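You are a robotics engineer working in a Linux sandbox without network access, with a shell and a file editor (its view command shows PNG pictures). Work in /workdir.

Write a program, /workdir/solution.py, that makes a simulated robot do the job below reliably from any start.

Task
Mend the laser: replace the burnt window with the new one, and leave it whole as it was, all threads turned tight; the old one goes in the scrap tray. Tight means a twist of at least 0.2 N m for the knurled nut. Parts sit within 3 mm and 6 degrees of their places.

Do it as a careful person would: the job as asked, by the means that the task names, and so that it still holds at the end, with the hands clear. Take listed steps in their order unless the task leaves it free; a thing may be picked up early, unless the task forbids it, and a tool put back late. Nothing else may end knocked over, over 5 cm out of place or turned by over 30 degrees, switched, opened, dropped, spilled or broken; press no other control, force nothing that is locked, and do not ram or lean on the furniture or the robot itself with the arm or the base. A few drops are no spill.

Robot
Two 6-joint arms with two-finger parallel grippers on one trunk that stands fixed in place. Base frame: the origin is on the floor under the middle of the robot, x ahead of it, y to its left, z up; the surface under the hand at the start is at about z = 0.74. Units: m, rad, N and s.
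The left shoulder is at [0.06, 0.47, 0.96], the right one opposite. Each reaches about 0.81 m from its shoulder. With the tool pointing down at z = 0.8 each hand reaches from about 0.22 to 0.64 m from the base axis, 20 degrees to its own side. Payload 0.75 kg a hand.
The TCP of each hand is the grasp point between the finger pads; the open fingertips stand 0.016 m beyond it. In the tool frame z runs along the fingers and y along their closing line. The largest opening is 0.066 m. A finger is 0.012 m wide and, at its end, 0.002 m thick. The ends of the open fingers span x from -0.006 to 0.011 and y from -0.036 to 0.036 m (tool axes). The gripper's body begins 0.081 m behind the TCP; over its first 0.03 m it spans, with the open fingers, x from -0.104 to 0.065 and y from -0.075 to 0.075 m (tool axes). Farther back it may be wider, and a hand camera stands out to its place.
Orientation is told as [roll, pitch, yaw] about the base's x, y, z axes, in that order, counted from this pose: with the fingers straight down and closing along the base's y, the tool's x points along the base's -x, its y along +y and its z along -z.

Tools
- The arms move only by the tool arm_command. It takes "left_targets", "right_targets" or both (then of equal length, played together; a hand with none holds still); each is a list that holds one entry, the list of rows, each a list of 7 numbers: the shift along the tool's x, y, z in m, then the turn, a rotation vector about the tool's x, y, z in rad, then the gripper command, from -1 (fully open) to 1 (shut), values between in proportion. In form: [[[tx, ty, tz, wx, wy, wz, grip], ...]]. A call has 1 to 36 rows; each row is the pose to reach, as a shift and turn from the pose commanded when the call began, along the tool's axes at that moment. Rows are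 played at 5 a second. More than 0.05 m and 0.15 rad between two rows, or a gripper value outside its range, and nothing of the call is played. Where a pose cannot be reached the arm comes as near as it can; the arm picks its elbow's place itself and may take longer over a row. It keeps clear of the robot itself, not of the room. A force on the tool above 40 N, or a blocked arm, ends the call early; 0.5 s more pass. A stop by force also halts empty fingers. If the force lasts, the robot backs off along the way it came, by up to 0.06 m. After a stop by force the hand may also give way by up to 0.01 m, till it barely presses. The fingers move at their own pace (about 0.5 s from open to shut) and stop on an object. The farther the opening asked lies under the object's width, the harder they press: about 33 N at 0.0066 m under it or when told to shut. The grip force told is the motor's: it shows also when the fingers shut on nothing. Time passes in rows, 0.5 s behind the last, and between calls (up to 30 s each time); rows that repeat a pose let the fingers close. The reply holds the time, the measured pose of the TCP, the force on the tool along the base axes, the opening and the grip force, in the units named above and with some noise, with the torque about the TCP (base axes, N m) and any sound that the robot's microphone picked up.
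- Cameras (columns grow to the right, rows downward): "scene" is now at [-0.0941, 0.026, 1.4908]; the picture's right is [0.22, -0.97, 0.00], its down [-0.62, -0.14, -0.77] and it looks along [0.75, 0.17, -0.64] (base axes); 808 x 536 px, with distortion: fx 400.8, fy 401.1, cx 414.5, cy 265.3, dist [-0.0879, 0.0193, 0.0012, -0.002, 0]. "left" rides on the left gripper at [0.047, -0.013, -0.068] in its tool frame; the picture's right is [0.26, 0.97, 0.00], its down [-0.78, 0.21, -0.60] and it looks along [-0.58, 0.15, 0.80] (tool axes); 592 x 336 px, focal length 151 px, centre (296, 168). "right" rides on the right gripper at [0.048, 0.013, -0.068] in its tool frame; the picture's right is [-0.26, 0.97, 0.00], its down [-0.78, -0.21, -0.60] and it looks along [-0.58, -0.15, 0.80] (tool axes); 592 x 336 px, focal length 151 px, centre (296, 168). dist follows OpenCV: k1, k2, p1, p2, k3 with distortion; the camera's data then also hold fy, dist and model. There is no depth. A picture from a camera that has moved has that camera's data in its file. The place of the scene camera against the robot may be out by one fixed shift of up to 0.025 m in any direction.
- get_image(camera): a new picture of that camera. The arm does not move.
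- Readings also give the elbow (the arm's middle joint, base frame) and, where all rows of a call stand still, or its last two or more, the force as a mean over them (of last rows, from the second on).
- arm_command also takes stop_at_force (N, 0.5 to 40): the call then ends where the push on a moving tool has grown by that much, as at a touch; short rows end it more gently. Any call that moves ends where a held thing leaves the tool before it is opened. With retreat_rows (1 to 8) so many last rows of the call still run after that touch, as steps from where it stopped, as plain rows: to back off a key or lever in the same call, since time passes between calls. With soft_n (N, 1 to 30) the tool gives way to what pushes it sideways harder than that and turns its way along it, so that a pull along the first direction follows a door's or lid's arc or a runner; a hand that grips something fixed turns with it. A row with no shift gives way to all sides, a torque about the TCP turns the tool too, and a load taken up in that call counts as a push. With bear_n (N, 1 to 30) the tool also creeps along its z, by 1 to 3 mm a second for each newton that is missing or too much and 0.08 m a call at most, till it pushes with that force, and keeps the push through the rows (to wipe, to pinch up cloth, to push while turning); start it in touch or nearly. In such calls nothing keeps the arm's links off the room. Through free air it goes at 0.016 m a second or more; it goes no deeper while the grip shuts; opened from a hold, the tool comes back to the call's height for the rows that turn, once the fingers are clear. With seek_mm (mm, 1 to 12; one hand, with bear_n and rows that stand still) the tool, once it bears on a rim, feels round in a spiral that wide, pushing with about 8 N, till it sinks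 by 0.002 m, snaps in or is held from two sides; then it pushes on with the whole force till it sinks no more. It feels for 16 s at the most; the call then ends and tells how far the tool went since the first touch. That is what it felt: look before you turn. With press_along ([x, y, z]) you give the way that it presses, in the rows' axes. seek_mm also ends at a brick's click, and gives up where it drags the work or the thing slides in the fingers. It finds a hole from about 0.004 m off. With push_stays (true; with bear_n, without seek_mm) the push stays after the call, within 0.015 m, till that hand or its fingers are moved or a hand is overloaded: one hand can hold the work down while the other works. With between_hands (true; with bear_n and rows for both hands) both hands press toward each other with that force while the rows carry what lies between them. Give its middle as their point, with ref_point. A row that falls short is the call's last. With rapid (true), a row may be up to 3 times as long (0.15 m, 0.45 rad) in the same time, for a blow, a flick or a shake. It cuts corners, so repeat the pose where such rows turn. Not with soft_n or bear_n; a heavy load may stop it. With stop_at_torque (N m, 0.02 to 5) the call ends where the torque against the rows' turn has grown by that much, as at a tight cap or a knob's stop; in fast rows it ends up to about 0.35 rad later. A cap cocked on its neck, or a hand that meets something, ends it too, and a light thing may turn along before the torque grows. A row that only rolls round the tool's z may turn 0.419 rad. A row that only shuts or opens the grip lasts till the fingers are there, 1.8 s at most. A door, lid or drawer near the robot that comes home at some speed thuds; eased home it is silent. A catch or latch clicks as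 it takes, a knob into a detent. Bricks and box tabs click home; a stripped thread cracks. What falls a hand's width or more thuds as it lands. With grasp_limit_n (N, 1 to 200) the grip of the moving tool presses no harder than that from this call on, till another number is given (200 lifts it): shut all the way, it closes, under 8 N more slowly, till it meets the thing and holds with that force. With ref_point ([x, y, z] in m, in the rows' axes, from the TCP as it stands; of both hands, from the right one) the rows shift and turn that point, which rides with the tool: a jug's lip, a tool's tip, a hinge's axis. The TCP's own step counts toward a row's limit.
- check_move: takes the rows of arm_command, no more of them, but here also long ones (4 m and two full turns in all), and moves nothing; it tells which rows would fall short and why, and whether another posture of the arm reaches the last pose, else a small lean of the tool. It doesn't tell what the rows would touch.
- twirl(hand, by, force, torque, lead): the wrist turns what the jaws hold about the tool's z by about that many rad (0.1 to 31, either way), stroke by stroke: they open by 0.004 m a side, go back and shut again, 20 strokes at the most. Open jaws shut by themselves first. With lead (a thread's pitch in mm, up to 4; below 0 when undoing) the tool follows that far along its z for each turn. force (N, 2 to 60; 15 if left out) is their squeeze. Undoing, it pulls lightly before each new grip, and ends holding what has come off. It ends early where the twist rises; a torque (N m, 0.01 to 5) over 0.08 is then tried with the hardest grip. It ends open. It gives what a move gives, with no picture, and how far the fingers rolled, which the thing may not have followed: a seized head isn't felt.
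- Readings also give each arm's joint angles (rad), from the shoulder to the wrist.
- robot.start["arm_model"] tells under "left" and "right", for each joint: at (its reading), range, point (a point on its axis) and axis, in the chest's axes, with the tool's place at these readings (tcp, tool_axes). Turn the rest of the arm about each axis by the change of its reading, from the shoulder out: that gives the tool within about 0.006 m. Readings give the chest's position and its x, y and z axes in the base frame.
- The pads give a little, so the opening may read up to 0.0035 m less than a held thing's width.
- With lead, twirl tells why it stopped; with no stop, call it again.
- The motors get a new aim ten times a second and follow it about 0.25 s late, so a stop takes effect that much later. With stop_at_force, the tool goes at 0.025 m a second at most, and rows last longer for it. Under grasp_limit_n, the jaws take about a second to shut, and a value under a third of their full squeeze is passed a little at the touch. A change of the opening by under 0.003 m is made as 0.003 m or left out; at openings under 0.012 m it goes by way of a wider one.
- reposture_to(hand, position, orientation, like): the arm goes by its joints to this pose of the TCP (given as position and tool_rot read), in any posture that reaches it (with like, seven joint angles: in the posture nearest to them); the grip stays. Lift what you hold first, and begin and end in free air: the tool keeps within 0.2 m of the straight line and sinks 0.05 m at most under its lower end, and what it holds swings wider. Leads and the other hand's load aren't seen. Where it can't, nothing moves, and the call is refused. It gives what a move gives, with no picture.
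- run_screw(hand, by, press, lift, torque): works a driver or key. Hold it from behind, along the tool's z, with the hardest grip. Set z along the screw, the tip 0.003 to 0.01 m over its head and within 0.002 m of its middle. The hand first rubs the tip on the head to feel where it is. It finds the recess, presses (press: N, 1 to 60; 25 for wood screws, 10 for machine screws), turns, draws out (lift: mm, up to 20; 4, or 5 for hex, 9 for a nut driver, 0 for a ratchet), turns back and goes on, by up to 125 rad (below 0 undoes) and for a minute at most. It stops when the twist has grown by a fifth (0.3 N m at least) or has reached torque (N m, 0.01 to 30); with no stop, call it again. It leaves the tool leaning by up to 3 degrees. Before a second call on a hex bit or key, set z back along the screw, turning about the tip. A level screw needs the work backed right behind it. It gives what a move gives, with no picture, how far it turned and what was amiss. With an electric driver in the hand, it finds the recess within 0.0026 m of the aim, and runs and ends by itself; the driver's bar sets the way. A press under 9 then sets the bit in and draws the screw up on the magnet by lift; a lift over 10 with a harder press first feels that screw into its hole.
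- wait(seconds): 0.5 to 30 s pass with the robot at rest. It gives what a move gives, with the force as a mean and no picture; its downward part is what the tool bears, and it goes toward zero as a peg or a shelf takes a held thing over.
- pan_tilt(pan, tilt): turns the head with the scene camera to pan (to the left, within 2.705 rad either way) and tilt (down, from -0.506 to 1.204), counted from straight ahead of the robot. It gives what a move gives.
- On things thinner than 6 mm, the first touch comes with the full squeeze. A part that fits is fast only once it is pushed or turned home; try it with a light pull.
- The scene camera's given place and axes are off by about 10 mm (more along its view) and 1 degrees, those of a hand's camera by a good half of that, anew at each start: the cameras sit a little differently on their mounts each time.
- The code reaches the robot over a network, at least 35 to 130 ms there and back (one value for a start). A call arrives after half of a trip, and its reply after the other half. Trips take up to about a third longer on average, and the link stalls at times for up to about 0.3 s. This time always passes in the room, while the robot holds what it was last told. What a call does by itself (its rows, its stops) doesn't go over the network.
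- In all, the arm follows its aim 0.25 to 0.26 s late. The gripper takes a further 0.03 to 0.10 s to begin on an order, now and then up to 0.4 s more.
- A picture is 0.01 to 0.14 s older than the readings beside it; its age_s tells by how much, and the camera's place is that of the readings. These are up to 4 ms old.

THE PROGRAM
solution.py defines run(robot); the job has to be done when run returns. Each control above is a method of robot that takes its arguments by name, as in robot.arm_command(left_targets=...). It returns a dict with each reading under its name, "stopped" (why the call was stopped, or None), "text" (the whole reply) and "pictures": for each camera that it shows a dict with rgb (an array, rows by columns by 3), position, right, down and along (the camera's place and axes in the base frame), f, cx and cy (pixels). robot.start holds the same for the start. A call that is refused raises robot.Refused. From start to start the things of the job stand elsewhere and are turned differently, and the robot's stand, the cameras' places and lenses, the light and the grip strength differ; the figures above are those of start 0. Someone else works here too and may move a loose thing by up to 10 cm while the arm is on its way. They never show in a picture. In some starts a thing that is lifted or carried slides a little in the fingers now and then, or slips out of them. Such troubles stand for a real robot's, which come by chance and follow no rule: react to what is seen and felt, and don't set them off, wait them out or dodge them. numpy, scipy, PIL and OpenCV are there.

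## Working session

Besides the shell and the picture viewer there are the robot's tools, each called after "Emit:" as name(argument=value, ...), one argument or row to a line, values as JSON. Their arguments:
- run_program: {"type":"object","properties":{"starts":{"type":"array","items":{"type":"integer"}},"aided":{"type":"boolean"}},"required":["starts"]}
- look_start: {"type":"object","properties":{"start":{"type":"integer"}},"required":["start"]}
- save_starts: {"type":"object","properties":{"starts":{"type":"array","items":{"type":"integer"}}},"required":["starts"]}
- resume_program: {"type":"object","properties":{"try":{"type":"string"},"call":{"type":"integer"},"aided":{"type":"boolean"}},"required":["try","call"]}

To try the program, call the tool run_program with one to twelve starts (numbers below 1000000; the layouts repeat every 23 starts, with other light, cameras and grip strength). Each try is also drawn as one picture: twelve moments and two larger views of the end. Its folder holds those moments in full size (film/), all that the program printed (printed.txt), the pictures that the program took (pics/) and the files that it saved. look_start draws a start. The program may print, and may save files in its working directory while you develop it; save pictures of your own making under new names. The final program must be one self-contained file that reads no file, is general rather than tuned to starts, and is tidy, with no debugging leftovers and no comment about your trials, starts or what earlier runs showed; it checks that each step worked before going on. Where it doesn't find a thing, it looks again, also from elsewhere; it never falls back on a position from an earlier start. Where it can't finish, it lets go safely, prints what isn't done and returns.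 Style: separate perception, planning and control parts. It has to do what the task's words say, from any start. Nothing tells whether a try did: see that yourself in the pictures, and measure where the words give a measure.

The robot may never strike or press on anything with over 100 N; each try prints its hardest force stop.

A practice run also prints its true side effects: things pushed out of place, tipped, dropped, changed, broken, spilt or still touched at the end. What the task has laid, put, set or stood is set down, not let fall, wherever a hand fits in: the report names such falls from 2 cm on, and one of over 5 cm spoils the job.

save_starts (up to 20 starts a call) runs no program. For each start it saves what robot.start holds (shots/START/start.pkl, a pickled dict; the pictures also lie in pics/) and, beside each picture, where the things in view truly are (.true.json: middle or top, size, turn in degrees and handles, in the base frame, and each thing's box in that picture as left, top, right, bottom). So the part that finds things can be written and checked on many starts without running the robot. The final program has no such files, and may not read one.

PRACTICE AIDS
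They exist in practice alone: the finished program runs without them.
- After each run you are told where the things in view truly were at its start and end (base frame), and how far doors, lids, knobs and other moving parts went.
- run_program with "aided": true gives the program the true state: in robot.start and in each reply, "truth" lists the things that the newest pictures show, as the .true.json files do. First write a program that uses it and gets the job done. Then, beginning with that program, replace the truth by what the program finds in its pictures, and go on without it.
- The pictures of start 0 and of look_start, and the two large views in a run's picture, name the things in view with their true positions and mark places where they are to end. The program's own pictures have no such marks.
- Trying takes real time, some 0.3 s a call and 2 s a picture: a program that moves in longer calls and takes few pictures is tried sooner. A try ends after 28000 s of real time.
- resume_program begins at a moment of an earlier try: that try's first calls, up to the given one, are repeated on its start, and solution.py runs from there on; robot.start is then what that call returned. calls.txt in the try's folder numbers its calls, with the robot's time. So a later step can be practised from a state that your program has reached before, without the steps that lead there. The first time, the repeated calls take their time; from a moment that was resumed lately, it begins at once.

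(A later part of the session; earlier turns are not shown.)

```bash
cd /workdir; cat dev/src/f_arm.py dev/src/h_job.py
```

```text
# ======================================================================
# Control: one arm
# ======================================================================

# How fast each joint's lead is learnt: in free air, on the studs, against a stop.
FREE = np.array([0.5, 0.7, 0.35, 0.4, 0.35, 0.4])
GUIDED = np.array([0.0, 0.7, 0.3, 0.0, 0.0, 0.0])
BLOCKED = np.zeros(6)


def grip_for(opening):
    return float(np.clip(1 - 2 * opening / FULL_OPENING, -1, 1))


class Arm:
    """Moves a hand to true poses in spite of soft, sticking joints.

    The motors' readings differ from the truth by twist and offset, which
    sightings keep up to date. A joint is ordered past its aim by the sag it has
    shown and, when it has to move, by its play as well. The shoulder can only
    move in jumps, so it stays put while the other joints do the fine work.
    """

    STAY, EASY_ELBOW = 0.011, 1.15
    SAG_PER_KG = np.array([0, -0.03, -0.015, 0, 0, 0])
    PLAY = np.array([0.0015, 0.022, 0.003, 0.003, 0.003, 0.006])
    SMALLEST = np.array([0.0006, 0.003, 0.002, 0.002, 0.002, 0.003])

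    def __init__(self, robot, side):
        self.robot, self.side, self.chain = robot, side, Chain(robot.start, side)
        self.twist, self.offset = np.eye(3), np.zeros(3)
        self.grip, self.mass = -1.0, 0.0
        self.sag, self.play = np.array([0, -0.022, 0, 0, 0, 0]), self.PLAY.copy()
        self._note(robot.start)
        self.order, self.aim = self.angles, self.angles

    def _note(self, reply):
        def value(name):
            return np.array(reply[f"{self.side}_{name}"], float)
        self.reading = pose(value("position"), Rotation.from_euler("xyz", value("tool_rot")).as_matrix() @ TOOL_DOWN)
        self.angles = self.chain.solve(self.reading, value("joint angles")[Chain.JOINTS])
        self.opening, self.force = float(value("width")), value("wrist_force")
        self.torque = value("wrist_torque")

    def anchor(self):
        """Makes the commanded pose a known one."""
        self._note(self.robot.reposture_to(
            hand=self.side, position=self.reading[:3, 3].tolist(),
            orientation=Rotation.from_matrix(self.reading[:3, :3] @ TOOL_DOWN).as_euler("xyz").tolist(),
            like=np.insert(self.order, 2, 0.0).tolist()))

    # ---- readings and truth

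    @property
    def tool(self):
        return self.as_true(self.reading)

    @property
    def aimed(self):
        return self.as_true(self.chain.tool(self.aim)[0])

    @property
    def twisting(self):
        """The clockwise torque that the hand puts on what it holds."""
        return -float(self.torque @ self.reading[:3, 2])

    def as_true(self, T):
        return pose(T[:3, 3] + self.offset, self.twist @ T[:3, :3])

    def as_read(self, T):
        return pose(T[:3, 3] - self.offset, self.twist.T @ T[:3, :3])

    def believe(self, tool):
        """Takes tool as the true pose at the present readings."""
        self.twist = tool[:3, :3] @ self.reading[:3, :3].T
        self.offset = tool[:3, 3] - self.reading[:3, 3]

    def reaches(self, T, **limits):
        return self.chain.reaches(self.as_read(T), **limits)

    # ---- joint orders

    def _play(self, orders, grips, **options):
        """Sends joint orders as rows of allowed length; tells whether all were played."""
        rows, last = [], self.order
        for order, grip in zip(orders, grips):
            order = np.clip(order, self.chain.range[:, 0] + 0.005, self.chain.range[:, 1] - 0.005)
            shift, spin = gap(self.chain.tool(last)[0], self.chain.tool(order)[0])
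            only_roll = not (order - last)[:ROLL].any()
            count = 1 + int(max(np.linalg.norm(shift) / 0.045, np.linalg.norm(spin) / (0.41 if only_roll else 0.145),
                                abs(order - last)[SHOULDER] / 0.07, abs(order - last)[ELBOW] / 0.1))
            rows += [(last + (order - last) * (i + 1) / count, grip) for i in range(count)]
            last = order
        while rows:
            count = next((i for i, row in enumerate(rows[:36]) if abs(row[0] - self.order).sum() > 4.5), 36)
            batch, rows = rows[:count], rows[count:]
            back = inverse(self.chain.tool(self.order)[0])
            steps = [(back @ self.chain.tool(order)[0], grip) for order, grip in batch]
            targets = [[float(v) for v in (*T[:3, 3], *turn_of(T[:3, :3]), grip)] for T, grip in steps]
            reply = self.robot.arm_command(**{f"{self.side}_targets": [targets]}, **options)
            self._note(reply)
            self.order, self.grip = batch[-1]
            if reply["stopped"] or "out of reach" in reply["text"]:
                self.order = self.aim = self.angles
                if "left the tool" in (reply["stopped"] or ""):
                    raise Slipped("it slipped out of the fingers")
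                if "stop_at_torque" not in options or "torque" not in (reply["stopped"] or ""):
                    raise Trouble(f"the {self.side} arm did not get through")
                return False
        return True

    def _follow(self, poses, learn, stay):
        aims = [self.aim]
        for T in poses:
            aims.append(self.chain.solve(self.chain.within_reach(T), aims[-1]))
        aims, before = np.array(aims[1:]), self.angles
        sinking = aims[:, SHOULDER] - before[SHOULDER]
        if sinking.max() < stay and -sinking.min() < (0.06 if self._strained() else stay):
            aims = np.array([self.chain.with_shoulder(aim, before[SHOULDER]) for aim in aims])
        orders, reached, ways = [], before, np.zeros(6)
        for aim in aims:
            moves = abs(aim - reached) > self.SMALLEST
            ways, reached = np.where(moves, np.sign(aim - reached), ways), np.where(moves, aim, reached)
            orders.append(aim + self.sag + ways * self.play)
        slack = (orders[0] - aims[0] + before - self.order)[SHOULDER]
        if abs(slack) > 0.015:
            orders.insert(0, self.order + slack * np.eye(6)[SHOULDER])
        if ways[SHOULDER]:
            orders += [orders[-1], orders[-1], orders[-1] - ways * self.play * np.eye(6)[SHOULDER]]
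        self._play(orders, [self.grip] * len(orders))
        self.aim = aims[-1]
        trail = learn * np.clip(self.aim - self.angles, -0.02, 0.02)
        trail[SHOULDER] *= abs(ways[SHOULDER])
        self.sag = np.clip(self.sag + trail * (1 - 0.25 * abs(ways)), -0.08, 0.05)
        self.play = np.clip(self.play + 0.25 * trail * ways, 0.7 * self.PLAY, 1.4 * self.PLAY)

    def _strained(self):
        """Whether the load is too far out for the shoulder to raise it."""
        return self.mass > 0.35 and self.chain.radius(self.reading) > 0.57

    def _draw_in(self, goal):
        """Shortens a long reach by one joint at a time.

        If the shoulder rises while the nearly straight elbow bends, their
        friction reads as a force that stops the arm.
        """
        aim = self.chain.solve(self.chain.within_reach(goal), self.aim)
        bend = min(aim[ELBOW], self.EASY_ELBOW) - self.aim[ELBOW]
        rise = self.angles[SHOULDER] - aim[SHOULDER]
        if self._strained():
            if rise < 0.06:
                return
            self._follow(self.chain.tuck(self.chain.tool(self.aim)[0], 0.5), BLOCKED, 0.06)
        if bend > 0.05 and rise > 2 * self.STAY:
            spare = min(0.15 * bend, max(self.aim[ELBOW] - 0.45, 0))
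            self._follow(self.chain.arc(self.aim, -0.52 * bend, -spare), FREE, 0)
            self._follow(self.chain.arc(self.aim, 0, bend + spare), BLOCKED, 3 * self.STAY)

    # ---- moves

    def glide(self, goal, pace=0.03, learn=FREE, stay=STAY):
        """Goes straight to a true pose; the shoulder stays if it would turn by less than stay."""
        if learn is FREE:
            self._draw_in(self.as_read(goal))
        start = self.chain.tool(self.aim)[0]
        self._follow(self.chain.path(start, self.as_read(goal), pace), learn, stay)

    def settle(self, goal, near=1.0 * MM, height=1.5 * MM, level=1.4 * DEG, rounds=8):
        """Repeats the aim until the readings show the hand there."""
        goal = self.as_true(self.chain.within_reach(self.as_read(goal)))
        for left in range(rounds, -1, -1):
            shift, spin = gap(self.tool, goal)
            if np.linalg.norm(shift[:2]) < near and abs(shift[2]) < height and np.linalg.norm(spin) < level:
                return True
            if left:
                self.glide(goal, pace=0.01)
        return False

    def bear(self, mass):
        """Allows for a load of that mass from now on."""
        self.sag = self.sag + (mass - self.mass) * self.SAG_PER_KG
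        self.mass = mass

    def open_to(self, opening, **options):
        self._play([self.order] * 2, [grip_for(opening)] * 2, **options)

    def spin(self, by, step=0.4, **options):
        """Rolls the hand about its own axis, clockwise as seen from behind."""
        count = int(abs(by) / step) + 1
        change = -self.chain.sign * by * np.eye(6)[ROLL]
        self.aim = self.aim + change
        orders = [self.order + change * (i + 1) / count for i in range(count)]
        return self._play(orders, [self.grip] * len(orders), **options)


# ======================================================================
# The job
# ======================================================================

class Job:
    """Takes the steps in their order, and takes one again when it has not worked out."""

    TRIES = 6

    def __init__(self, robot):
        self.robot, self.bench, self.scout = robot, Bench(), Scout(robot)
        self.hands = [Hand(robot, side, self.bench) for side in ("left", "right")]
        bench = self.bench
        self.steps = [("lay the new window ready", self.lay_ready, bench.new)]
        self.steps += [(f"take off the {part.name}", self.take_off, part) for part in (*bench.nuts, bench.nozzle, bench.block)]
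        self.steps += [("put the burnt window into the scrap tray", self.scrap, bench.burnt)]
        self.steps += [(f"put on the {part.name}", self.put_on, part) for part in (bench.new, bench.block, bench.nozzle)]
        self.steps += [(f"screw the {nut.name} tight", self.screw_on, nut) for nut in bench.nuts]
        self.steps += [("leave the burnt window in the scrap tray", self.check_scrap, bench.burnt)]

    def run(self):
        try:
            self.prepare()
            while self.steps:
                self.persist(*self.steps[0][1:])
                self.steps.pop(0)
            print("The laser is mended, and the burnt window lies in the scrap tray.")
        except (Trouble, self.robot.Refused) as trouble:
            print(f"Stopped: {trouble}. Not done: " + "; ".join(step[0] for step in self.steps) + ".")
        for hand in self.hands:
            self.clear_away(hand)

    # ---- knowing where things are

    def prepare(self):
        bench = self.bench
        for hand in self.hands:
            hand.arm.anchor()
            hand.rest()
        bench.place_laser(self.scout.find_laser(bench.laser_things(), bench.nozzle.seat))
        first = self.fitter(bench.nozzle)
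        for hand in sorted(self.hands, key=lambda hand: hand is first):
            hand.calibrate()
            self.alone(hand).get_bearings()
        shift = pose((*-first.arm.offset[:2], 0))
        bench.place_laser(shift @ bench.laser)
        self.scout.error = shift @ self.scout.error
        for hand in self.hands:
            hand.arm.believe(shift @ hand.arm.tool)
        for part in (bench.tray, bench.new):
            self.search(part)

    def survey(self):
        for hand in self.hands:
            hand.rest()
        view = self.scout.view()
        self.bench.bare = Overview(view).bare_table()
        return view

    def views(self):
        """Views of the table: the scene camera's, then those of the empty hands from above."""
        yield self.survey()
        for hand in self.hands:
            for x, y in ((0.36, 0.12), (0.52, 0.16), (0.4, 0.38)) if not hand.load else ():
                self.alone(hand).travel(shifted(hand.lookout(pose((x, hand.sign * y, 0))), UP * 0.06))
                yield hand.eye.view()

    def search(self, part):
        bench = self.bench
        for view in self.views():
            found = find_part(view, part, bench.solids(part, bench.tray))
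            if found is not None:
                part.pose = found
                if part is not bench.tray and bench.in_tray(part):
                    part.pose = shifted(found, UP * TRAY_FLOOR)
                return
        raise Trouble(f"the {part.name} is nowhere to be seen")

    # ---- who does what

    def fitter(self, part):
        """The hand that is nearest to a part's seat."""
        return min(self.hands, key=lambda hand: hand.arm.chain.radius(self.bench.seat(part)) - 0.02 * hand.sign)

    def alone(self, hand):
        for other in self.hands:
            if other is not hand:
                other.rest()
        return hand

    def holder(self, part):
        return next((hand for hand in self.hands if hand.load is part), None)

    def laser_grip(self, hand, part, P):
        """A grip on a part at P with which the hand can also put it on the studs."""
        return next((grip for grip in self.bench.grips(hand.arm, part, P) if self.bench.suits_laser(part, grip)), None)

    def any_grip(self, part):
        """The nearest hand that can get at a loose part, and its grip."""
        hands = sorted(self.hands, key=lambda hand: hand.arm.chain.radius(part.pose))
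        return next(((hand, grip) for hand in hands for grip in self.bench.grips(hand.arm, part, part.pose)), None)

    def pick_anyhow(self, part):
        choice = self.any_grip(part)
        if choice is None:
            raise Trouble(f"no hand can get at the {part.name}")
        self.alone(choice[0]).pick(part, choice[1])
        return choice[0]

    def park(self, hand):
        """Sets a hand's load down where the hand that fits it can take it."""
        bench, part, reserved = self.bench, hand.load, []
        for plate in (plate for plate in (bench.nozzle, bench.block) if plate.seated):
            fitter = self.fitter(plate)
            spots = bench.spots(fitter.arm, plate, plate_grip(plate.kind, fitter.sign), reserved)
            reserved = reserved + [(plate.half, spot) for spot in itertools.islice(spots, 1)]
        fitter = self.fitter(part)
        for spot in bench.spots(hand.arm, part, inverse(hand.hold), reserved, shared=fitter is not hand):
            if self.laser_grip(fitter, part, spot) is not None:
                return hand.lay(spot)
        raise Trouble(f"there is no room for the {part.name}")

    def fetch(self, part):
        """Gets a loose part into the hand that fits it, by way of the table if need be."""
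        fitter, hand = self.fitter(part), self.holder(part)
        if hand is fitter and self.bench.suits_laser(part, inverse(hand.hold)):
            return hand
        if hand or self.laser_grip(fitter, part, part.pose) is None:
            self.park(hand or self.pick_anyhow(part))
        grip = self.laser_grip(fitter, part, part.pose)
        if grip is None:
            raise Trouble(f"the {part.name} lies awkwardly")
        self.alone(fitter).pick(part, grip)
        return fitter

    # ---- the steps

    def lay_ready(self, part):
        """Moves a part within reach of the hand that fits it, unless the whole laser is in the way."""
        if self.holder(part):
            self.park(self.holder(part))
        elif self.laser_grip(self.fitter(part), part, part.pose) is None and self.any_grip(part):
            self.park(self.pick_anyhow(part))
        self.survey()

    def take_off(self, part):
        if part.seated:
            hand = self.alone(self.fitter(part))
            hand.unscrew(part) if part.kind is NUT else hand.lift_off(part)
        if self.holder(part):
            self.park(self.holder(part))

    def scrap(self, part):
        if part.seated:
            self.alone(self.fitter(part)).lift_off(part)
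        if not self.bench.in_tray(part):
            (self.holder(part) or self.pick_anyhow(part)).lay_in_tray()

    def put_on(self, part):
        if not part.seated:
            self.fetch(part).put_on()

    def screw_on(self, nut):
        if not nut.seated:
            self.fetch(nut).start_nut()
        self.alone(self.fitter(nut)).tighten(nut)

    def check_scrap(self, part):
        if not self.holder(part):
            self.search(self.bench.tray)
            self.search(part)
        self.scrap(part)

    # ---- when a step has not worked out

    def persist(self, step, part):
        troubled = False
        for left in range(self.TRIES, 0, -1):
            try:
                if troubled:
                    self.recover(part)
                return step(part)
            except Trouble as trouble:
                if left == 1:
                    raise
                print(f"The {part.name}: {trouble}; trying again.")
                troubled = True

    def recover(self, part):
        """Gets the hands into free air and finds out where the part is now."""
        bench, hand = self.bench, self.holder(part)
        if hand and hand.holds():
            if apart(hand.arm.tool @ hand.hold, bench.seat(part)) < 0.01 and part.kind is not NUT:
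                hand.slide_off()
            part.seated, part.pose = False, None
            if apart(hand.arm.tool, bench.laser) > 0.1:
                self.search(bench.tray)
            return
        last = hand.arm.tool if hand else part.pose
        for hand in self.hands:
            hand.let_go()
            hand.rise()
        if last is None or apart(last, bench.laser) < 0.1:
            part.seated = self.alone(self.fitter(part)).sees_seated(part)
        if part.seated:
            part.pose = bench.seat(part)
        else:
            part.pose = last
            self.search(bench.tray)
            self.search(part)

    def clear_away(self, hand):
        """Sets down whatever is still held, and takes the hand away."""
        for move in (lambda: hand.holds() and self.park(hand), hand.let_go, hand.rest):
            try:
                move()
            except (Trouble, self.robot.Refused) as trouble:
                print(f"While clearing away: {trouble}.")


def run(robot):
    Job(robot).run()
```

```bash
cd /workdir; cat dev/src/g_hand.py; cat dev/dbg.py dev/dbg2.py
```

```text
# ======================================================================
# Control: what a hand does with the parts
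# ======================================================================

class Hand:
    """An arm with its camera; load is the part in its fingers, hold that part's pose in the tool frame."""

    HEADROOM = 28 * MM
    STROKE = 3.1
    STROKE_OPENING = 38 * MM
    TIGHT, TIGHT_ENOUGH = 0.43, 0.3

    def __init__(self, robot, side, bench):
        self.arm, self.bench = Arm(robot, side), bench
        self.eye, self.sign = Eye(robot, self.arm), self.arm.chain.sign
        self.load, self.hold = None, np.eye(4)

    # ---- getting about

    def _go(self, goal, pace=0.01, **limits):
        self.arm.glide(goal, pace)
        return self.arm.settle(goal, **limits)

    def _aloft(self, T):
        """The pose, raised so that the hand and its load clear everything on the table."""
        lowest = (T @ self.hold)[2, 3] if self.load else T[2, 3] - FINGERTIP[2] - 8 * MM
        return shifted(T, UP * max(self.bench.top + self.HEADROOM - lowest, 0))

    def rise(self):
        start = shifted(self.arm.aimed, UP * (self.arm.tool[2, 3] - self.arm.aimed[2, 3]))
        way = self._aloft(start)[2, 3] - start[2, 3]
        if way > 0.045:
            self.arm.glide(shifted(start, UP * 0.025), 0.008)
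        if way > 0.008:
            self.arm.glide(shifted(start, UP * way), 0.02)

    def travel(self, goal):
        """Goes up, over and down to a pose."""
        if apart(self.arm.tool, goal) > 0.02 or np.linalg.norm(gap(self.arm.tool, goal)[1]) > 0.3:
            self.rise()
            self.arm.glide(self._aloft(goal))
        if abs(self.arm.aimed[2, 3] - goal[2, 3]) > MM or apart(self.arm.aimed, goal) > MM:
            self.arm.glide(goal, 0.02)

    def rest(self):
        """Goes aside, out of the other arm's way and of the scene camera's sight."""
        place = (0.29, self.sign * 0.42, 1.05)
        goal = pose(place, self.arm.aimed[:3, :3]) if self.load else hand_pose(place, 0)
        if apart(self.arm.tool, goal) > 0.03:
            self.travel(goal)

    # ---- looking

    def calibrate(self):
        self.arm.open_to(FULL_OPENING)
        for x, y, yaw in ((0.32, 0.25, 0), (0.33, 0.38, 0), (0.3, 0.2, 0.8), (0.3, 0.3, -0.8)):
            self.travel(hand_pose((x, self.sign * y, TABLE_Z + 0.12), self.sign * yaw, (0, 0.25, 0)))
            if self.eye.calibrate():
                return
        raise Trouble("a hand's camera does not show its fingers")

    def lookout(self, T, swing=0.0):
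        """A pose from which the camera has a free sight of the place of T."""
        away = (T[:3, 3] - self.arm.chain.shoulder)[:2]
        place = self.arm.chain.shoulder[:2] + unit(away) * np.clip(np.linalg.norm(away), 0.3, 0.59)
        return hand_pose((*place, TABLE_Z + 0.215), np.arctan2(away[1], away[0]) + self.sign * np.pi / 2 + swing)

    def get_bearings(self):
        """Learns how the readings differ from the truth, from two sightings of the laser that agree."""
        arm, nozzle, beliefs = self.arm, self.bench.nozzle, []
        for swing in (0, 0.6, -0.6, 1.1, -1.1, 0.3):
            self.travel(self.lookout(self.bench.laser, self.sign * swing))
            view = self.eye.view()
            for seen in Overview(view).search(NOZZLE, nozzle.seat[2, 3], 1):
                if apart(seen, nozzle.pose) < 0.07:
                    shift = pose(nozzle.pose[:3, 3] - seen[:3, 3])
                    arm.believe(shift @ arm.tool)
                    view.correct(shift)
            if self.eye.sight(view, self.bench.laser_things(), 0.05, 0.009, tries=10):
                belief = pose(arm.offset, arm.twist)
                misses = (gap(belief, other) for other in beliefs)
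                if any(np.linalg.norm(shift) < 6 * MM and np.linalg.norm(spin) < 2 * DEG for shift, spin in misses):
                    return
                beliefs.append(belief)
        raise Trouble("a hand's camera does not find the laser")

    def _check_hold(self, view):
        """Measures how the load sits in the fingers."""
        kind, tool = self.load.kind, self.arm.tool
        if abs(self.arm.opening - kind.width) > 4 * MM:
            raise Slipped("it is not in the fingers")
        doubt = np.array([0.03, 0.02, 0.001, 2 * MM, 2 * MM, 3 * MM] if kind is NUT else
                         [0.06, 0.015, 0.015, MM, 3 * MM, 3 * MM])
        for widening in (1, 3):
            seen = fit_thing(view, kind.shape, tool @ self.hold, doubt * widening, 4 * widening)
            if seen is not None:
                self.hold = inverse(tool) @ seen
                view.screens.append((kind.shape, seen))
                return view
        raise Trouble("it does not show between the fingers")

    def _sight(self, angle=0.012, distance=2.5 * MM, without=None):
        """Corrects the hand's pose by the laser, and measures the hold on its load."""
        view = self._check_hold(self.eye.view()) if self.load else self.eye.view()
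        things = self.bench.laser_things(self.load, without)
        if not any(self.eye.sight(view, things, angle * widening, distance * widening, 3 * widening) for widening in (1, 2)):
            raise Trouble("the laser does not show under the hand")
        return view

    def _find(self, part, distance, angle):
        """Measures the pose of a part near where it was last seen."""
        view = self.eye.view()
        if self.load:
            self._check_hold(view)
        view.screens += self.bench.laser_things(part)
        doubt = [0.01, 0.01, 0.001] if part.kind is NUT else [0.01, 0.01, angle] if part.kind is TRAY else [0.04, 0.04, angle]
        seen = fit_thing(view, part.kind.shape, part.pose, doubt + [distance, distance, 3 * MM], 8)
        if seen is None or not (part.kind is TRAY or Overview(view).shows(part.kind, seen)):
            raise Trouble(f"the {part.name} is not where it was")
        part.pose = seen

    def sees_seated(self, part):
        """Whether a part sits in its place on the laser, or a nut at least on its stud."""
        seat = self.bench.seat(part)
        guess = shifted(seat, UP * 3 * MM * (part.kind is NUT))
        self.travel(self._aloft(self._over(part)))
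        view = self.eye.view()
        view.screens += [(part.kind.shape, guess)]
        self.eye.sight(view, self.bench.laser_things(part), 0.012, 3 * MM)
        view.screens.pop()
        seen = fit_thing(view, part.kind.shape, guess, [0.02, 0.02, 0.005, MM, MM, 4 * MM])
        return (seen is not None and Overview(view).shows(part.kind, seen) and apart(seen, seat) < 4 * MM
                and abs(seen[2, 3] - guess[2, 3]) < (7 if part.kind is NUT else 4) * MM and tilt_of(seen) < 5 * DEG)

    def _over(self, part):
        """The tool's pose on a part in its seat."""
        if part.kind is NUT:
            return stroke_pose(self.arm, self.bench.seat(part)[:3, 3], -1)
        return self.bench.seat(part) @ plate_grip(part.kind, self.sign)

    # ---- gripping and letting go

    def _grip(self, part, goal):
        """Shuts the fingers on a part, at the right height and on nothing else."""
        arm = self.arm
        for _ in range(3):
            self._go(goal, 0.005, height=MM)
            if abs(arm.tool[2, 3] - goal[2, 3]) < 2 * MM and apart(arm.tool, goal) < 4 * MM:
                arm.open_to(0)
                if abs(arm.opening - part.kind.width) < 2.5 * MM and abs(arm.tool[2, 3] - goal[2, 3]) < 2.3 * MM:
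                    self.load, self.hold = part, inverse(arm.tool) @ part.pose
                    arm.bear(part.kind.mass)
                    return
                too_wide = arm.opening > part.kind.width + 2.5 * MM
                arm.open_to(opening_for(part.kind))
                goal = shifted(goal, UP * 1.5 * MM * too_wide)
            arm.glide(shifted(goal, UP * 0.012), 0.005)
        raise Trouble(f"the fingers do not get a hold of the {part.name}")

    def let_go(self, opening=FULL_OPENING):
        self.load = None
        self.arm.open_to(opening)
        self.arm.bear(0)

    def holds(self):
        return self.load is not None and abs(self.arm.opening - self.load.kind.width) < 4 * MM

    def _carrying(self, P):
        """The tool's pose that puts the load at P."""
        return P @ inverse(self.hold)

    def _touch_down(self, goal):
        """Sinks past a pose until the load is stopped; tells how far over it that is."""
        for depth in np.arange(3, 16, 3) * MM:
            self.arm.glide(shifted(goal, -UP * depth), 0.003, BLOCKED)
            above = self.arm.tool[2, 3] - goal[2, 3]
            if above + depth > (3.5 if depth > 4 * MM else 7) * MM:
                break
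        return above

    # ---- on the table

    def pick(self, part, grip):
        self.arm.open_to(opening_for(part.kind))
        self.travel(shifted(part.pose @ grip, UP * 0.08))
        expected = part.pose
        self._find(part, 10 * MM, 0.08)
        if apart(part.pose, expected) > 0.02:
            raise Trouble(f"the {part.name} has been moved")
        self._go(shifted(part.pose @ grip, UP * 0.03), near=3 * MM, height=4 * MM)
        self._find(part, 3 * MM, 0.02)
        self._grip(part, part.pose @ grip)
        self.arm.glide(shifted(self.arm.tool, UP * 0.02), 0.005)
        self._check_hold(self.eye.view())
        part.pose = None

    def lay(self, spot):
        """Sets the load down at a pose, lets go and sees that it stays there."""
        part, arm = self.load, self.arm
        self.travel(shifted(self._carrying(spot), UP * 0.03))
        self._check_hold(self.eye.view())
        self._go(shifted(self._carrying(spot), UP * 0.01), near=3 * MM, height=4 * MM)
        if self._touch_down(self._carrying(spot)) > 8 * MM:
            raise Trouble(f"something lies under the {part.name}")
        part.pose, goal = pose((*(arm.tool @ self.hold)[:2, 3], spot[2, 3]), spot[:3, :3]), self._carrying(spot)
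        self.let_go(opening_for(part.kind) - 5 * MM)
        arm.glide(shifted(goal, UP * 0.045), 0.008)
        self._find(part, 5 * MM, 0.04)

    def lay_in_tray(self):
        tray, grip = self.bench.tray, inverse(self.hold)

        def spot():
            middle = level_pose((*tray.pose[:2, 3], TABLE_Z + TRAY_FLOOR), yaw_of(tray.pose))
            for P in sorted((middle, middle @ HALF_TURN), key=lambda P: self.arm.chain.stretch(P @ grip)):
                if self.arm.reaches(P @ grip, stretch=0.6):
                    return P
            raise Trouble("the scrap tray is out of reach")
        self.travel(shifted(self._carrying(spot()), UP * 0.055))
        self._find(tray, 8 * MM, 0.05)
        self.lay(spot())

    # ---- plates on the studs

    def lift_off(self, part):
        """Takes a plate off the studs."""
        arm, goal = self.arm, self._over(part)
        arm.open_to(FULL_OPENING)
        self.travel(self._aloft(goal))
        self._sight(0.025, 5 * MM)
        self._go(shifted(goal, UP * 0.022), near=2 * MM, height=3 * MM)
        if not Overview(self._sight()).shows(part.kind, part.pose):
            raise Trouble(f"the {part.name} is not on the laser")
        self._grip(part, goal)
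        self._check_hold(self.eye.view())
        self.slide_off()

    def slide_off(self):
        """Draws the held plate straight up until it is clear of the studs."""
        part, arm = self.load, self.arm
        P = arm.tool @ self.hold
        seat = self.bench.seat_for(part, inverse(self.hold), arm)
        clear, height, steps = TABLE_Z + STUD_TOP + 8 * MM, P[2, 3], 0
        while P[2, 3] < clear:
            height, steps = min(height + 0.01, P[2, 3] + 0.016), steps + 1
            if steps > 12:
                raise Trouble(f"the {part.name} sticks on the studs")
            arm.glide(self._carrying(shifted(seat, UP * (height - seat[2, 3]))), 0.003, GUIDED)
            P = arm.tool @ self.hold
            if P[2, 3] >= clear:
                self._check_hold(self.eye.view())
                P = arm.tool @ self.hold
        part.seated, part.pose = False, None

    def _line_up(self, goal_at):
        """Brings the load just over the studs; goal_at gives the tool's pose for a height of its underside."""
        self.travel(self._aloft(goal_at(STUD_TOP + 0.024)))
        self._go(goal_at(STUD_TOP + 0.024), near=4 * MM, height=7 * MM)
        self._sight(0.02, 4 * MM)
        self._go(goal_at(STUD_TOP + 0.012), 0.005, near=2 * MM, height=3 * MM)
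        self._sight()
        for _ in range(3):
            self._go(goal_at(STUD_TOP + 0.006), 0.005, near=0.8 * MM, height=2.5 * MM)
            self._sight(0.008, 1.2 * MM)
            if apart(self.arm.tool @ self.hold, goal_at(STUD_TOP) @ self.hold) < 1.3 * MM:
                break

    def put_on(self):
        """Threads the held plate onto the studs and lowers it into its seat."""
        part, arm = self.load, self.arm
        seat = self.bench.seat_for(part, inverse(self.hold), arm)

        def goal_at(height):
            return self._carrying(shifted(seat, UP * (height - part.seat[2, 3])))
        self._line_up(goal_at)
        for height in STUD_TOP - np.array([5, 9, 13]) * MM:
            arm.glide(goal_at(height), 0.003, GUIDED)
            self._check_hold(self.eye.view())
            P = arm.tool @ self.hold
            threaded = P[2, 3] < TABLE_Z + STUD_TOP - 3.5 * MM
            if threaded or tilt_of(P) > 4 * DEG:
                break
        if not threaded or tilt_of(P) > 5 * DEG:
            raise Trouble(f"the {part.name} does not go onto the studs")
        for height in np.arange(P[2, 3] - TABLE_Z - 8 * MM, part.seat[2, 3] + 2 * MM, -8 * MM):
            arm.glide(goal_at(height), 0.003, GUIDED)
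            if arm.tool[2, 3] > goal_at(height)[2, 3] + 9 * MM:
                raise Trouble(f"the {part.name} sticks on the studs")
        self._check_hold(self.eye.view())
        goal = goal_at(part.seat[2, 3])
        if self._touch_down(goal) > 4 * MM:
            raise Trouble(f"the {part.name} does not go down to its seat")
        part.seated, part.pose = True, seat
        self.let_go()
        arm.glide(shifted(goal, UP * 0.025), 0.008)
        if not self.sees_seated(part):
            raise Trouble(f"the {part.name} does not sit right")

    # ---- nuts on the studs

    def _on_nut(self, nut, way):
        """The tool's pose for a stroke on a nut, which rises half a millimetre with each half turn."""
        return stroke_pose(self.arm, self.bench.seat(nut)[:3, 3] + UP * min(nut.half_turns, 10) * 0.5 * MM, way)

    def _come_over(self, nut, way):
        self.arm.open_to(50 * MM)
        self.travel(self._aloft(self._on_nut(nut, way)))
        self._sight(0.02, 4 * MM)
        self._go(shifted(self._on_nut(nut, way), UP * 0.025), near=2 * MM, height=3 * MM)
        self._sight()
        self._go(self._on_nut(nut, way), 0.006)

    def _bite(self, nut, way):
        """Shuts the fingers on a nut for the next stroke."""
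        self.arm.settle(self._on_nut(nut, way), 1.5 * MM, 2.2 * MM, rounds=5)
        self.arm.open_to(0)
        if abs(self.arm.opening - NUT.width) > 3 * MM:
            raise Trouble(f"the fingers miss the {nut.name}")

    def _comes_free(self):
        """Pulls lightly on the gripped nut; tells whether it follows."""
        arm = self.arm
        start = shifted(arm.aimed, UP * (arm.tool[2, 3] - arm.aimed[2, 3]))
        for lift, least in ((7 * MM, 3 * MM), (14 * MM, 9 * MM)):
            arm.glide(shifted(start, UP * lift), 0.004, BLOCKED, 0)
            if arm.tool[2, 3] - start[2, 3] < least:
                arm.glide(start, 0.005, BLOCKED, 0)
                return False
        return True

    def unscrew(self, nut):
        arm = self.arm
        self._come_over(nut, -1)
        for _ in range(24):
            self._bite(nut, -1)
            arm.spin(-self.STROKE)
            nut.half_turns += 1
            if nut.half_turns > 8 and self._comes_free():
                self.load, self.hold = nut, inverse(nut_grip(0))
                arm.glide(shifted(arm.aimed, UP * 0.025), 0.005, GUIDED)
                self._check_hold(self.eye.view())
                nut.seated, nut.pose = False, None
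                return
            arm.open_to(self.STROKE_OPENING)
            arm.spin(self.STROKE)
        raise Trouble(f"the {nut.name} does not come off")

    def start_nut(self):
        """Sets the held nut on its stud and gives it the first half turn."""
        nut, arm = self.load, self.arm
        stud = self.bench.seat(nut)[:3, 3] - UP * nut.seat[2, 3]

        def goal_at(height):
            T = stroke_pose(arm, stud + UP * height, 1)
            return shifted(T, stud + UP * height - (T @ self.hold)[:3, 3])
        self._line_up(goal_at)
        self._touch_down(goal_at(THREAD_START))
        arm.spin(self.STROKE, 0.2)
        self._check_hold(self.eye.view())
        if (arm.tool @ self.hold)[2, 3] > TABLE_Z + THREAD_START + 3 * MM:
            raise Trouble(f"the {nut.name} does not go onto its stud")
        nut.seated, nut.pose, nut.half_turns = True, self.bench.seat(nut), 12
        self.let_go(self.STROKE_OPENING)
        arm.spin(-self.STROKE)

    def _twist_home(self):
        """Turns a nut that has met resistance on in small steps; tells whether it got tight."""
        twists = [0.0]
        while len(twists) < 20 and twists[-1] < self.TIGHT:
            self.arm.spin(0.05)
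            twists.append(self.arm.twisting)
            if len(twists) > 6 and twists[-1] < twists[-6] + 0.04:
                break
        return twists[-1] > self.TIGHT_ENOUGH

    def tighten(self, nut):
        arm = self.arm
        if apart(arm.tool, nut.pose) > 8 * MM or arm.tool[2, 3] > self._on_nut(nut, 1)[2, 3] + 0.01:
            self._come_over(nut, 1)
        for _ in range(24):
            self._bite(nut, 1)
            start = arm.aim[ROLL]
            tight = not arm.spin(self.STROKE, 0.2, stop_at_torque=0.15) and self._twist_home()
            nut.half_turns = 0 if tight else max(nut.half_turns - 1, 0)
            arm.open_to(50 * MM if tight else self.STROKE_OPENING)
            if tight:
                return self._check_nut(nut)
            arm.spin(-abs(arm.aim[ROLL] - start))
        raise Trouble(f"the {nut.name} does not get tight")

    def _check_nut(self, nut):
        """Sees that a tight nut is right down on the nozzle."""
        self.arm.glide(shifted(self.arm.aimed, UP * 0.025), 0.008)
        view = self._sight(without=nut)
        seen = fit_thing(view, NUT.shape, nut.pose, [0.01, 0.01, 0.001, 0.7 * MM, 0.7 * MM, 3 * MM])
        if seen is None or seen[2, 3] > nut.pose[2, 3] + 3.5 * MM:
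            raise Trouble(f"the {nut.name} is not down on the nozzle")


import pickle, time
np.set_printoptions(precision=1, suppress=True, linewidth=220)
LOGF = open('log.txt', 'w')
def log(*a):
    LOGF.write(' '.join(str(x) for x in a)+'\n'); LOGF.flush()
PICS = []
class Spy:
    def __init__(s, robot):
        s._r = robot; s.start = robot.start; s.Refused = robot.Refused; s.n = 0; s.last = robot.start; s.truth = robot.start.get('truth')
    def __getattr__(s, name):
        f = getattr(s._r, name)
        def call(**k):
            s.n += 1
            try: r = f(**k)
            except Exception as e:
                log(f'#{s.n} {name} REFUSED', e); raise
            if r.get('truth'): s.truth = r['truth']
            if name == 'get_image':
                log(f'#{s.n} image', k['camera'])
                PICS.append(dict(n=s.n, cam=k['camera'], pic={a: b for a, b in r['pictures'][k['camera']].items() if a != 'rgb'}, read={a: b for a, b in s.last.items() if a not in ('pictures', 'text', 'truth')}, truth=r.get('truth')))
                pickle.dump(PICS, open('pics.pkl', 'wb'))
                return r
            if 'left_position' not in r:
                log(f'#{s.n} {name}', r['text'][:300]); return r
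            s.last = r
            side = k.get('hand') or ('right' if 'right_targets' in k else 'left')
            o = {a: b for a, b in k.items() if not a.endswith('targets') and a != 'hand'}
            rows = k.get(side + '_targets')
            mv = '' if not rows else f'{len(rows[0])}r {np.array(rows[0][-1][:3])*1000} g{rows[0][-1][6]:.2f}'
            extra = [l for l in r['text'].split('\n') if l and not l.startswith(('time_s', 'left_', 'right_', 'chest', 'head', 'left joints', 'right joints', 'stopped', 'stops so far'))]
            g = lambda n: np.array(r[f'{side}_{n}'])
            log(f"#{s.n} t{r['time_s']:.0f} {name[:3]} {side[0]} {mv} {o or ''} p{g('position')*1000} r{np.degrees(g('tool_rot'))} F{g('wrist_force')} T{(g('wrist_torque')*100).round()} w{g('width')*1000:.1f} gf{g('gripper_force')}", r['stopped'] or '', extra or '')
            return r
        return call

def _wrap(cls, name, show):
    f = getattr(cls, name)
    def g(self, *a, **k):
        n = SPY[0].n
        try: r = f(self, *a, **k)
        except Trouble as e:
            if not getattr(e, 'told', 0): e.told = 1; log(f'!! TROUBLE in {name}: {e}')
            raise
        s = show(self, r, SPY[0].n-n, *a, **k)
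        if s: log(s)
        return r
    setattr(cls, name, g)
SPY = []
def _tr(part=None):
    return [(t['name'][:4], (np.array(t['centre'])*1000).round().tolist(), t['yaw'], t['tilt']) for t in SPY[0].truth or [] if 'centre' in t and (part is None or t['name'].split()[-1] == part.name.split()[-1])]
_P = lambda T: None if T is None else f'{T[:3,3]*1000} {turn_of(T[:3,:3])/DEG}'
_wrap(Fit, '__init__', lambda s, r, n, *a, **k: f'   fit {s.score:.2f} {s.count} ' + (f'{s.change[:3]/DEG} {s.change[3:]*1000}' if s.count else ''))
_wrap(Eye, 'sight', lambda s, r, n, *a, **k: f'  sight {r} twist {turn_of(s.arm.twist)/DEG} offset {s.arm.offset*1000}')
_wrap(Arm, 'settle', lambda s, r, n, g, *a, **k: f'  settle {r} {n} {gap(s.tool, g)[0]*1000} {gap(s.tool, g)[1]/DEG} st {s.chain.stretch(s.reading):.3f}')
_wrap(Hand, '_check_hold', lambda s, r, n, *a: f'  held {_P(s.arm.tool @ s.hold)} {_tr(s.load)}')
_wrap(Hand, '_find', lambda s, r, n, p, *a: f'  found {_P(p.pose)} {_tr(p)}')
_wrap(Hand, '_touch_down', lambda s, r, n, *a: f'  touch {r*1000:.1f} {n}')
_wrap(Hand, '_comes_free', lambda s, r, n, *a: f'  free {r} {n}')
_wrap(Hand, '_twist_home', lambda s, r, n, *a: f'  twist {r} {n} {s.arm.twisting:.2f}')
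_wrap(Hand, '_grip', lambda s, r, n, p, g: f'  grip {s.arm.opening*1000:.1f} {gap(s.arm.tool, g)[0]*1000} {n}')
_wrap(Hand, 'sees_seated', lambda s, r, n, *a: f'  seated {r}')
_wrap(Job, 'search', lambda s, r, n, p: f'= search {p.name} {_P(p.pose)} {_tr(p)}')
for _n in 'calibrate get_bearings pick lay lay_in_tray lift_off put_on unscrew start_nut tighten'.split():
    _wrap(Hand, _n, lambda s, r, n, *a, _n=_n: f'= {_n} {s.arm.side} done in {n}')
def _dump(job):
    b = job.bench
    state = dict(steps=len(job.steps), laser=b.laser, bare=np.packbits(b.bare), error=job.scout.error, parts=[(p.pose, p.seated, p.half_turns) for p in b.parts],
                 hands=[(h.eye.mount, {k: getattr(h.arm, k) for k in 'twist offset order aim sag play grip mass'.split()}) for h in job.hands])
    import zlib, base64
    open(f'state{len(job.steps):02d}_{SPY[0].n}.py', 'w').write('STATE=' + repr(base64.b64encode(zlib.compress(pickle.dumps(state)))) + '\n')
def _restore(job):
    import zlib, base64
    s = pickle.loads(zlib.decompress(base64.b64decode(STATE))); b = job.bench
    b.laser = s['laser']; b.bare = np.unpackbits(s['bare'])[:190*420].reshape(190, 420).astype(bool); job.scout.error = s['error']
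    for p, v in zip(b.parts, s['parts']): p.pose, p.seated, p.half_turns = v
    for h, (m, d) in zip(job.hands, s['hands']): h.eye.mount = m; h.arm.__dict__.update(d)
    job.steps[:] = job.steps[-s['steps']:]
_persist = Job.persist
def _p2(job, step, part):
    h = job.hands[0]; h.arm._play([h.arm.order], [h.arm.grip])
    _dump(job); log(f'== STEP {job.steps[0][0]} t={SPY[0].last["time_s"]:.0f} real={time.time()-T0:.0f}')
    return _persist(job, step, part)
Job.persist = _p2
T0 = time.time()
if 'STATE' in globals(): Job.prepare = _restore
_print = print
def print(*a): log('PRINT', *a); _print(*a)
def run(robot):
    SPY.append(Spy(robot))
    Job(SPY[0]).run()
    log(f'== END real={time.time()-T0:.0f}')
```

```bash
cd /workdir; grep -n "STEP\|TROUBLE\|PRINT" runs/037_start0/log.txt | cut -c1-160; echo; grep -n "STEP\|TROUBLE\|PRINT" runs/037_start5/log.txt | cut -c1-160; ls runs/037_start0
```

```text
57:== STEP lay the new window ready t=94 real=132
107:== STEP take off the left nut t=168 real=231
229:== STEP take off the right nut t=328 real=453
367:!! TROUBLE in _find: the right nut is not where it was
368:PRINT The right nut: the right nut is not where it was; trying again.
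382:== STEP take off the nozzle t=538 real=726
437:== STEP take off the air jet block t=599 real=825
488:== STEP put the burnt window into the scrap tray t=662 real=894
549:== STEP put on the new window t=729 real=959
626:== STEP put on the air jet block t=798 real=1031
702:== STEP put on the nozzle t=864 real=1092
776:== STEP screw the left nut tight t=924 real=1161
789:!! TROUBLE in _find: the left nut is not where it was
790:PRINT The left nut: the left nut is not where it was; trying again.
812:!! TROUBLE in _find: the left nut is not where it was
813:PRINT The left nut: the left nut is not where it was; trying again.
835:!! TROUBLE in _find: the left nut is not where it was
836:PRINT The left nut: the left nut is not where it was; trying again.
858:!! TROUBLE in _find: the left nut is not where it was
859:PRINT The left nut: the left nut is not where it was; trying again.
881:!! TROUBLE in _find: the left nut is not where it was
882:PRINT The left nut: the left nut is not where it was; trying again.
904:!! TROUBLE in _find: the left nut is not where it was
905:PRINT Stopped: the left nut is not where it was. Not done: screw the left nut tight; screw the right nut tight; leave the burnt window in the scrap tray.

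61:== STEP lay the new window ready t=98 real=140
106:== STEP take off the left nut t=156 real=213
264:== STEP take off the right nut t=353 real=484
396:!! TROUBLE in _find: the right nut is not where it was
397:PRINT The right nut: the right nut is not where it was; trying again.
410:== STEP take off the nozzle t=544 real=742
459:== STEP take off the air jet block t=595 real=828
510:== STEP put the burnt window into the scrap tray t=651 real=892
569:== STEP put on the new window t=711 real=951
644:== STEP put on the air jet block t=780 real=1023
714:== STEP put on the nozzle t=835 real=1078
786:== STEP screw the left nut tight t=891 real=1143
794:!! TROUBLE in _find: the left nut is not where it was
795:PRINT The left nut: the left nut is not where it was; trying again.
817:!! TROUBLE in _find: the left nut is not where it was
818:PRINT The left nut: the left nut is not where it was; trying again.
835:!! TROUBLE in _find: the left nut is not where it was
836:PRINT The left nut: the left nut is not where it was; trying again.
853:!! TROUBLE in _find: the left nut is not where it was
854:PRINT The left nut: the left nut is not where it was; trying again.
920:!! TROUBLE in start_nut: the left nut does not go onto its stud
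921:PRINT The left nut: the left nut does not go onto its stud; trying again.
953:!! TROUBLE in start_nut: the left nut does not go onto its stud
954:PRINT Stopped: the left nut does not go onto its stud. Not done: screw the left nut tight; screw the right nut tight; leave the burnt window in the scrap tr
975:!! TROUBLE in _find: the left nut is not where it was
976:PRINT While clearing away: the left nut is not where it was.
calls.txt
film
film.png
log.txt
pics
pics.pkl
printed.txt
solution.py
state03_489.py
state04_453.py
state05_413.py
state06_372.py
state07_336.py
state08_305.py
state09_270.py
state10_156.py
state11_69.py
state12_37.py
```

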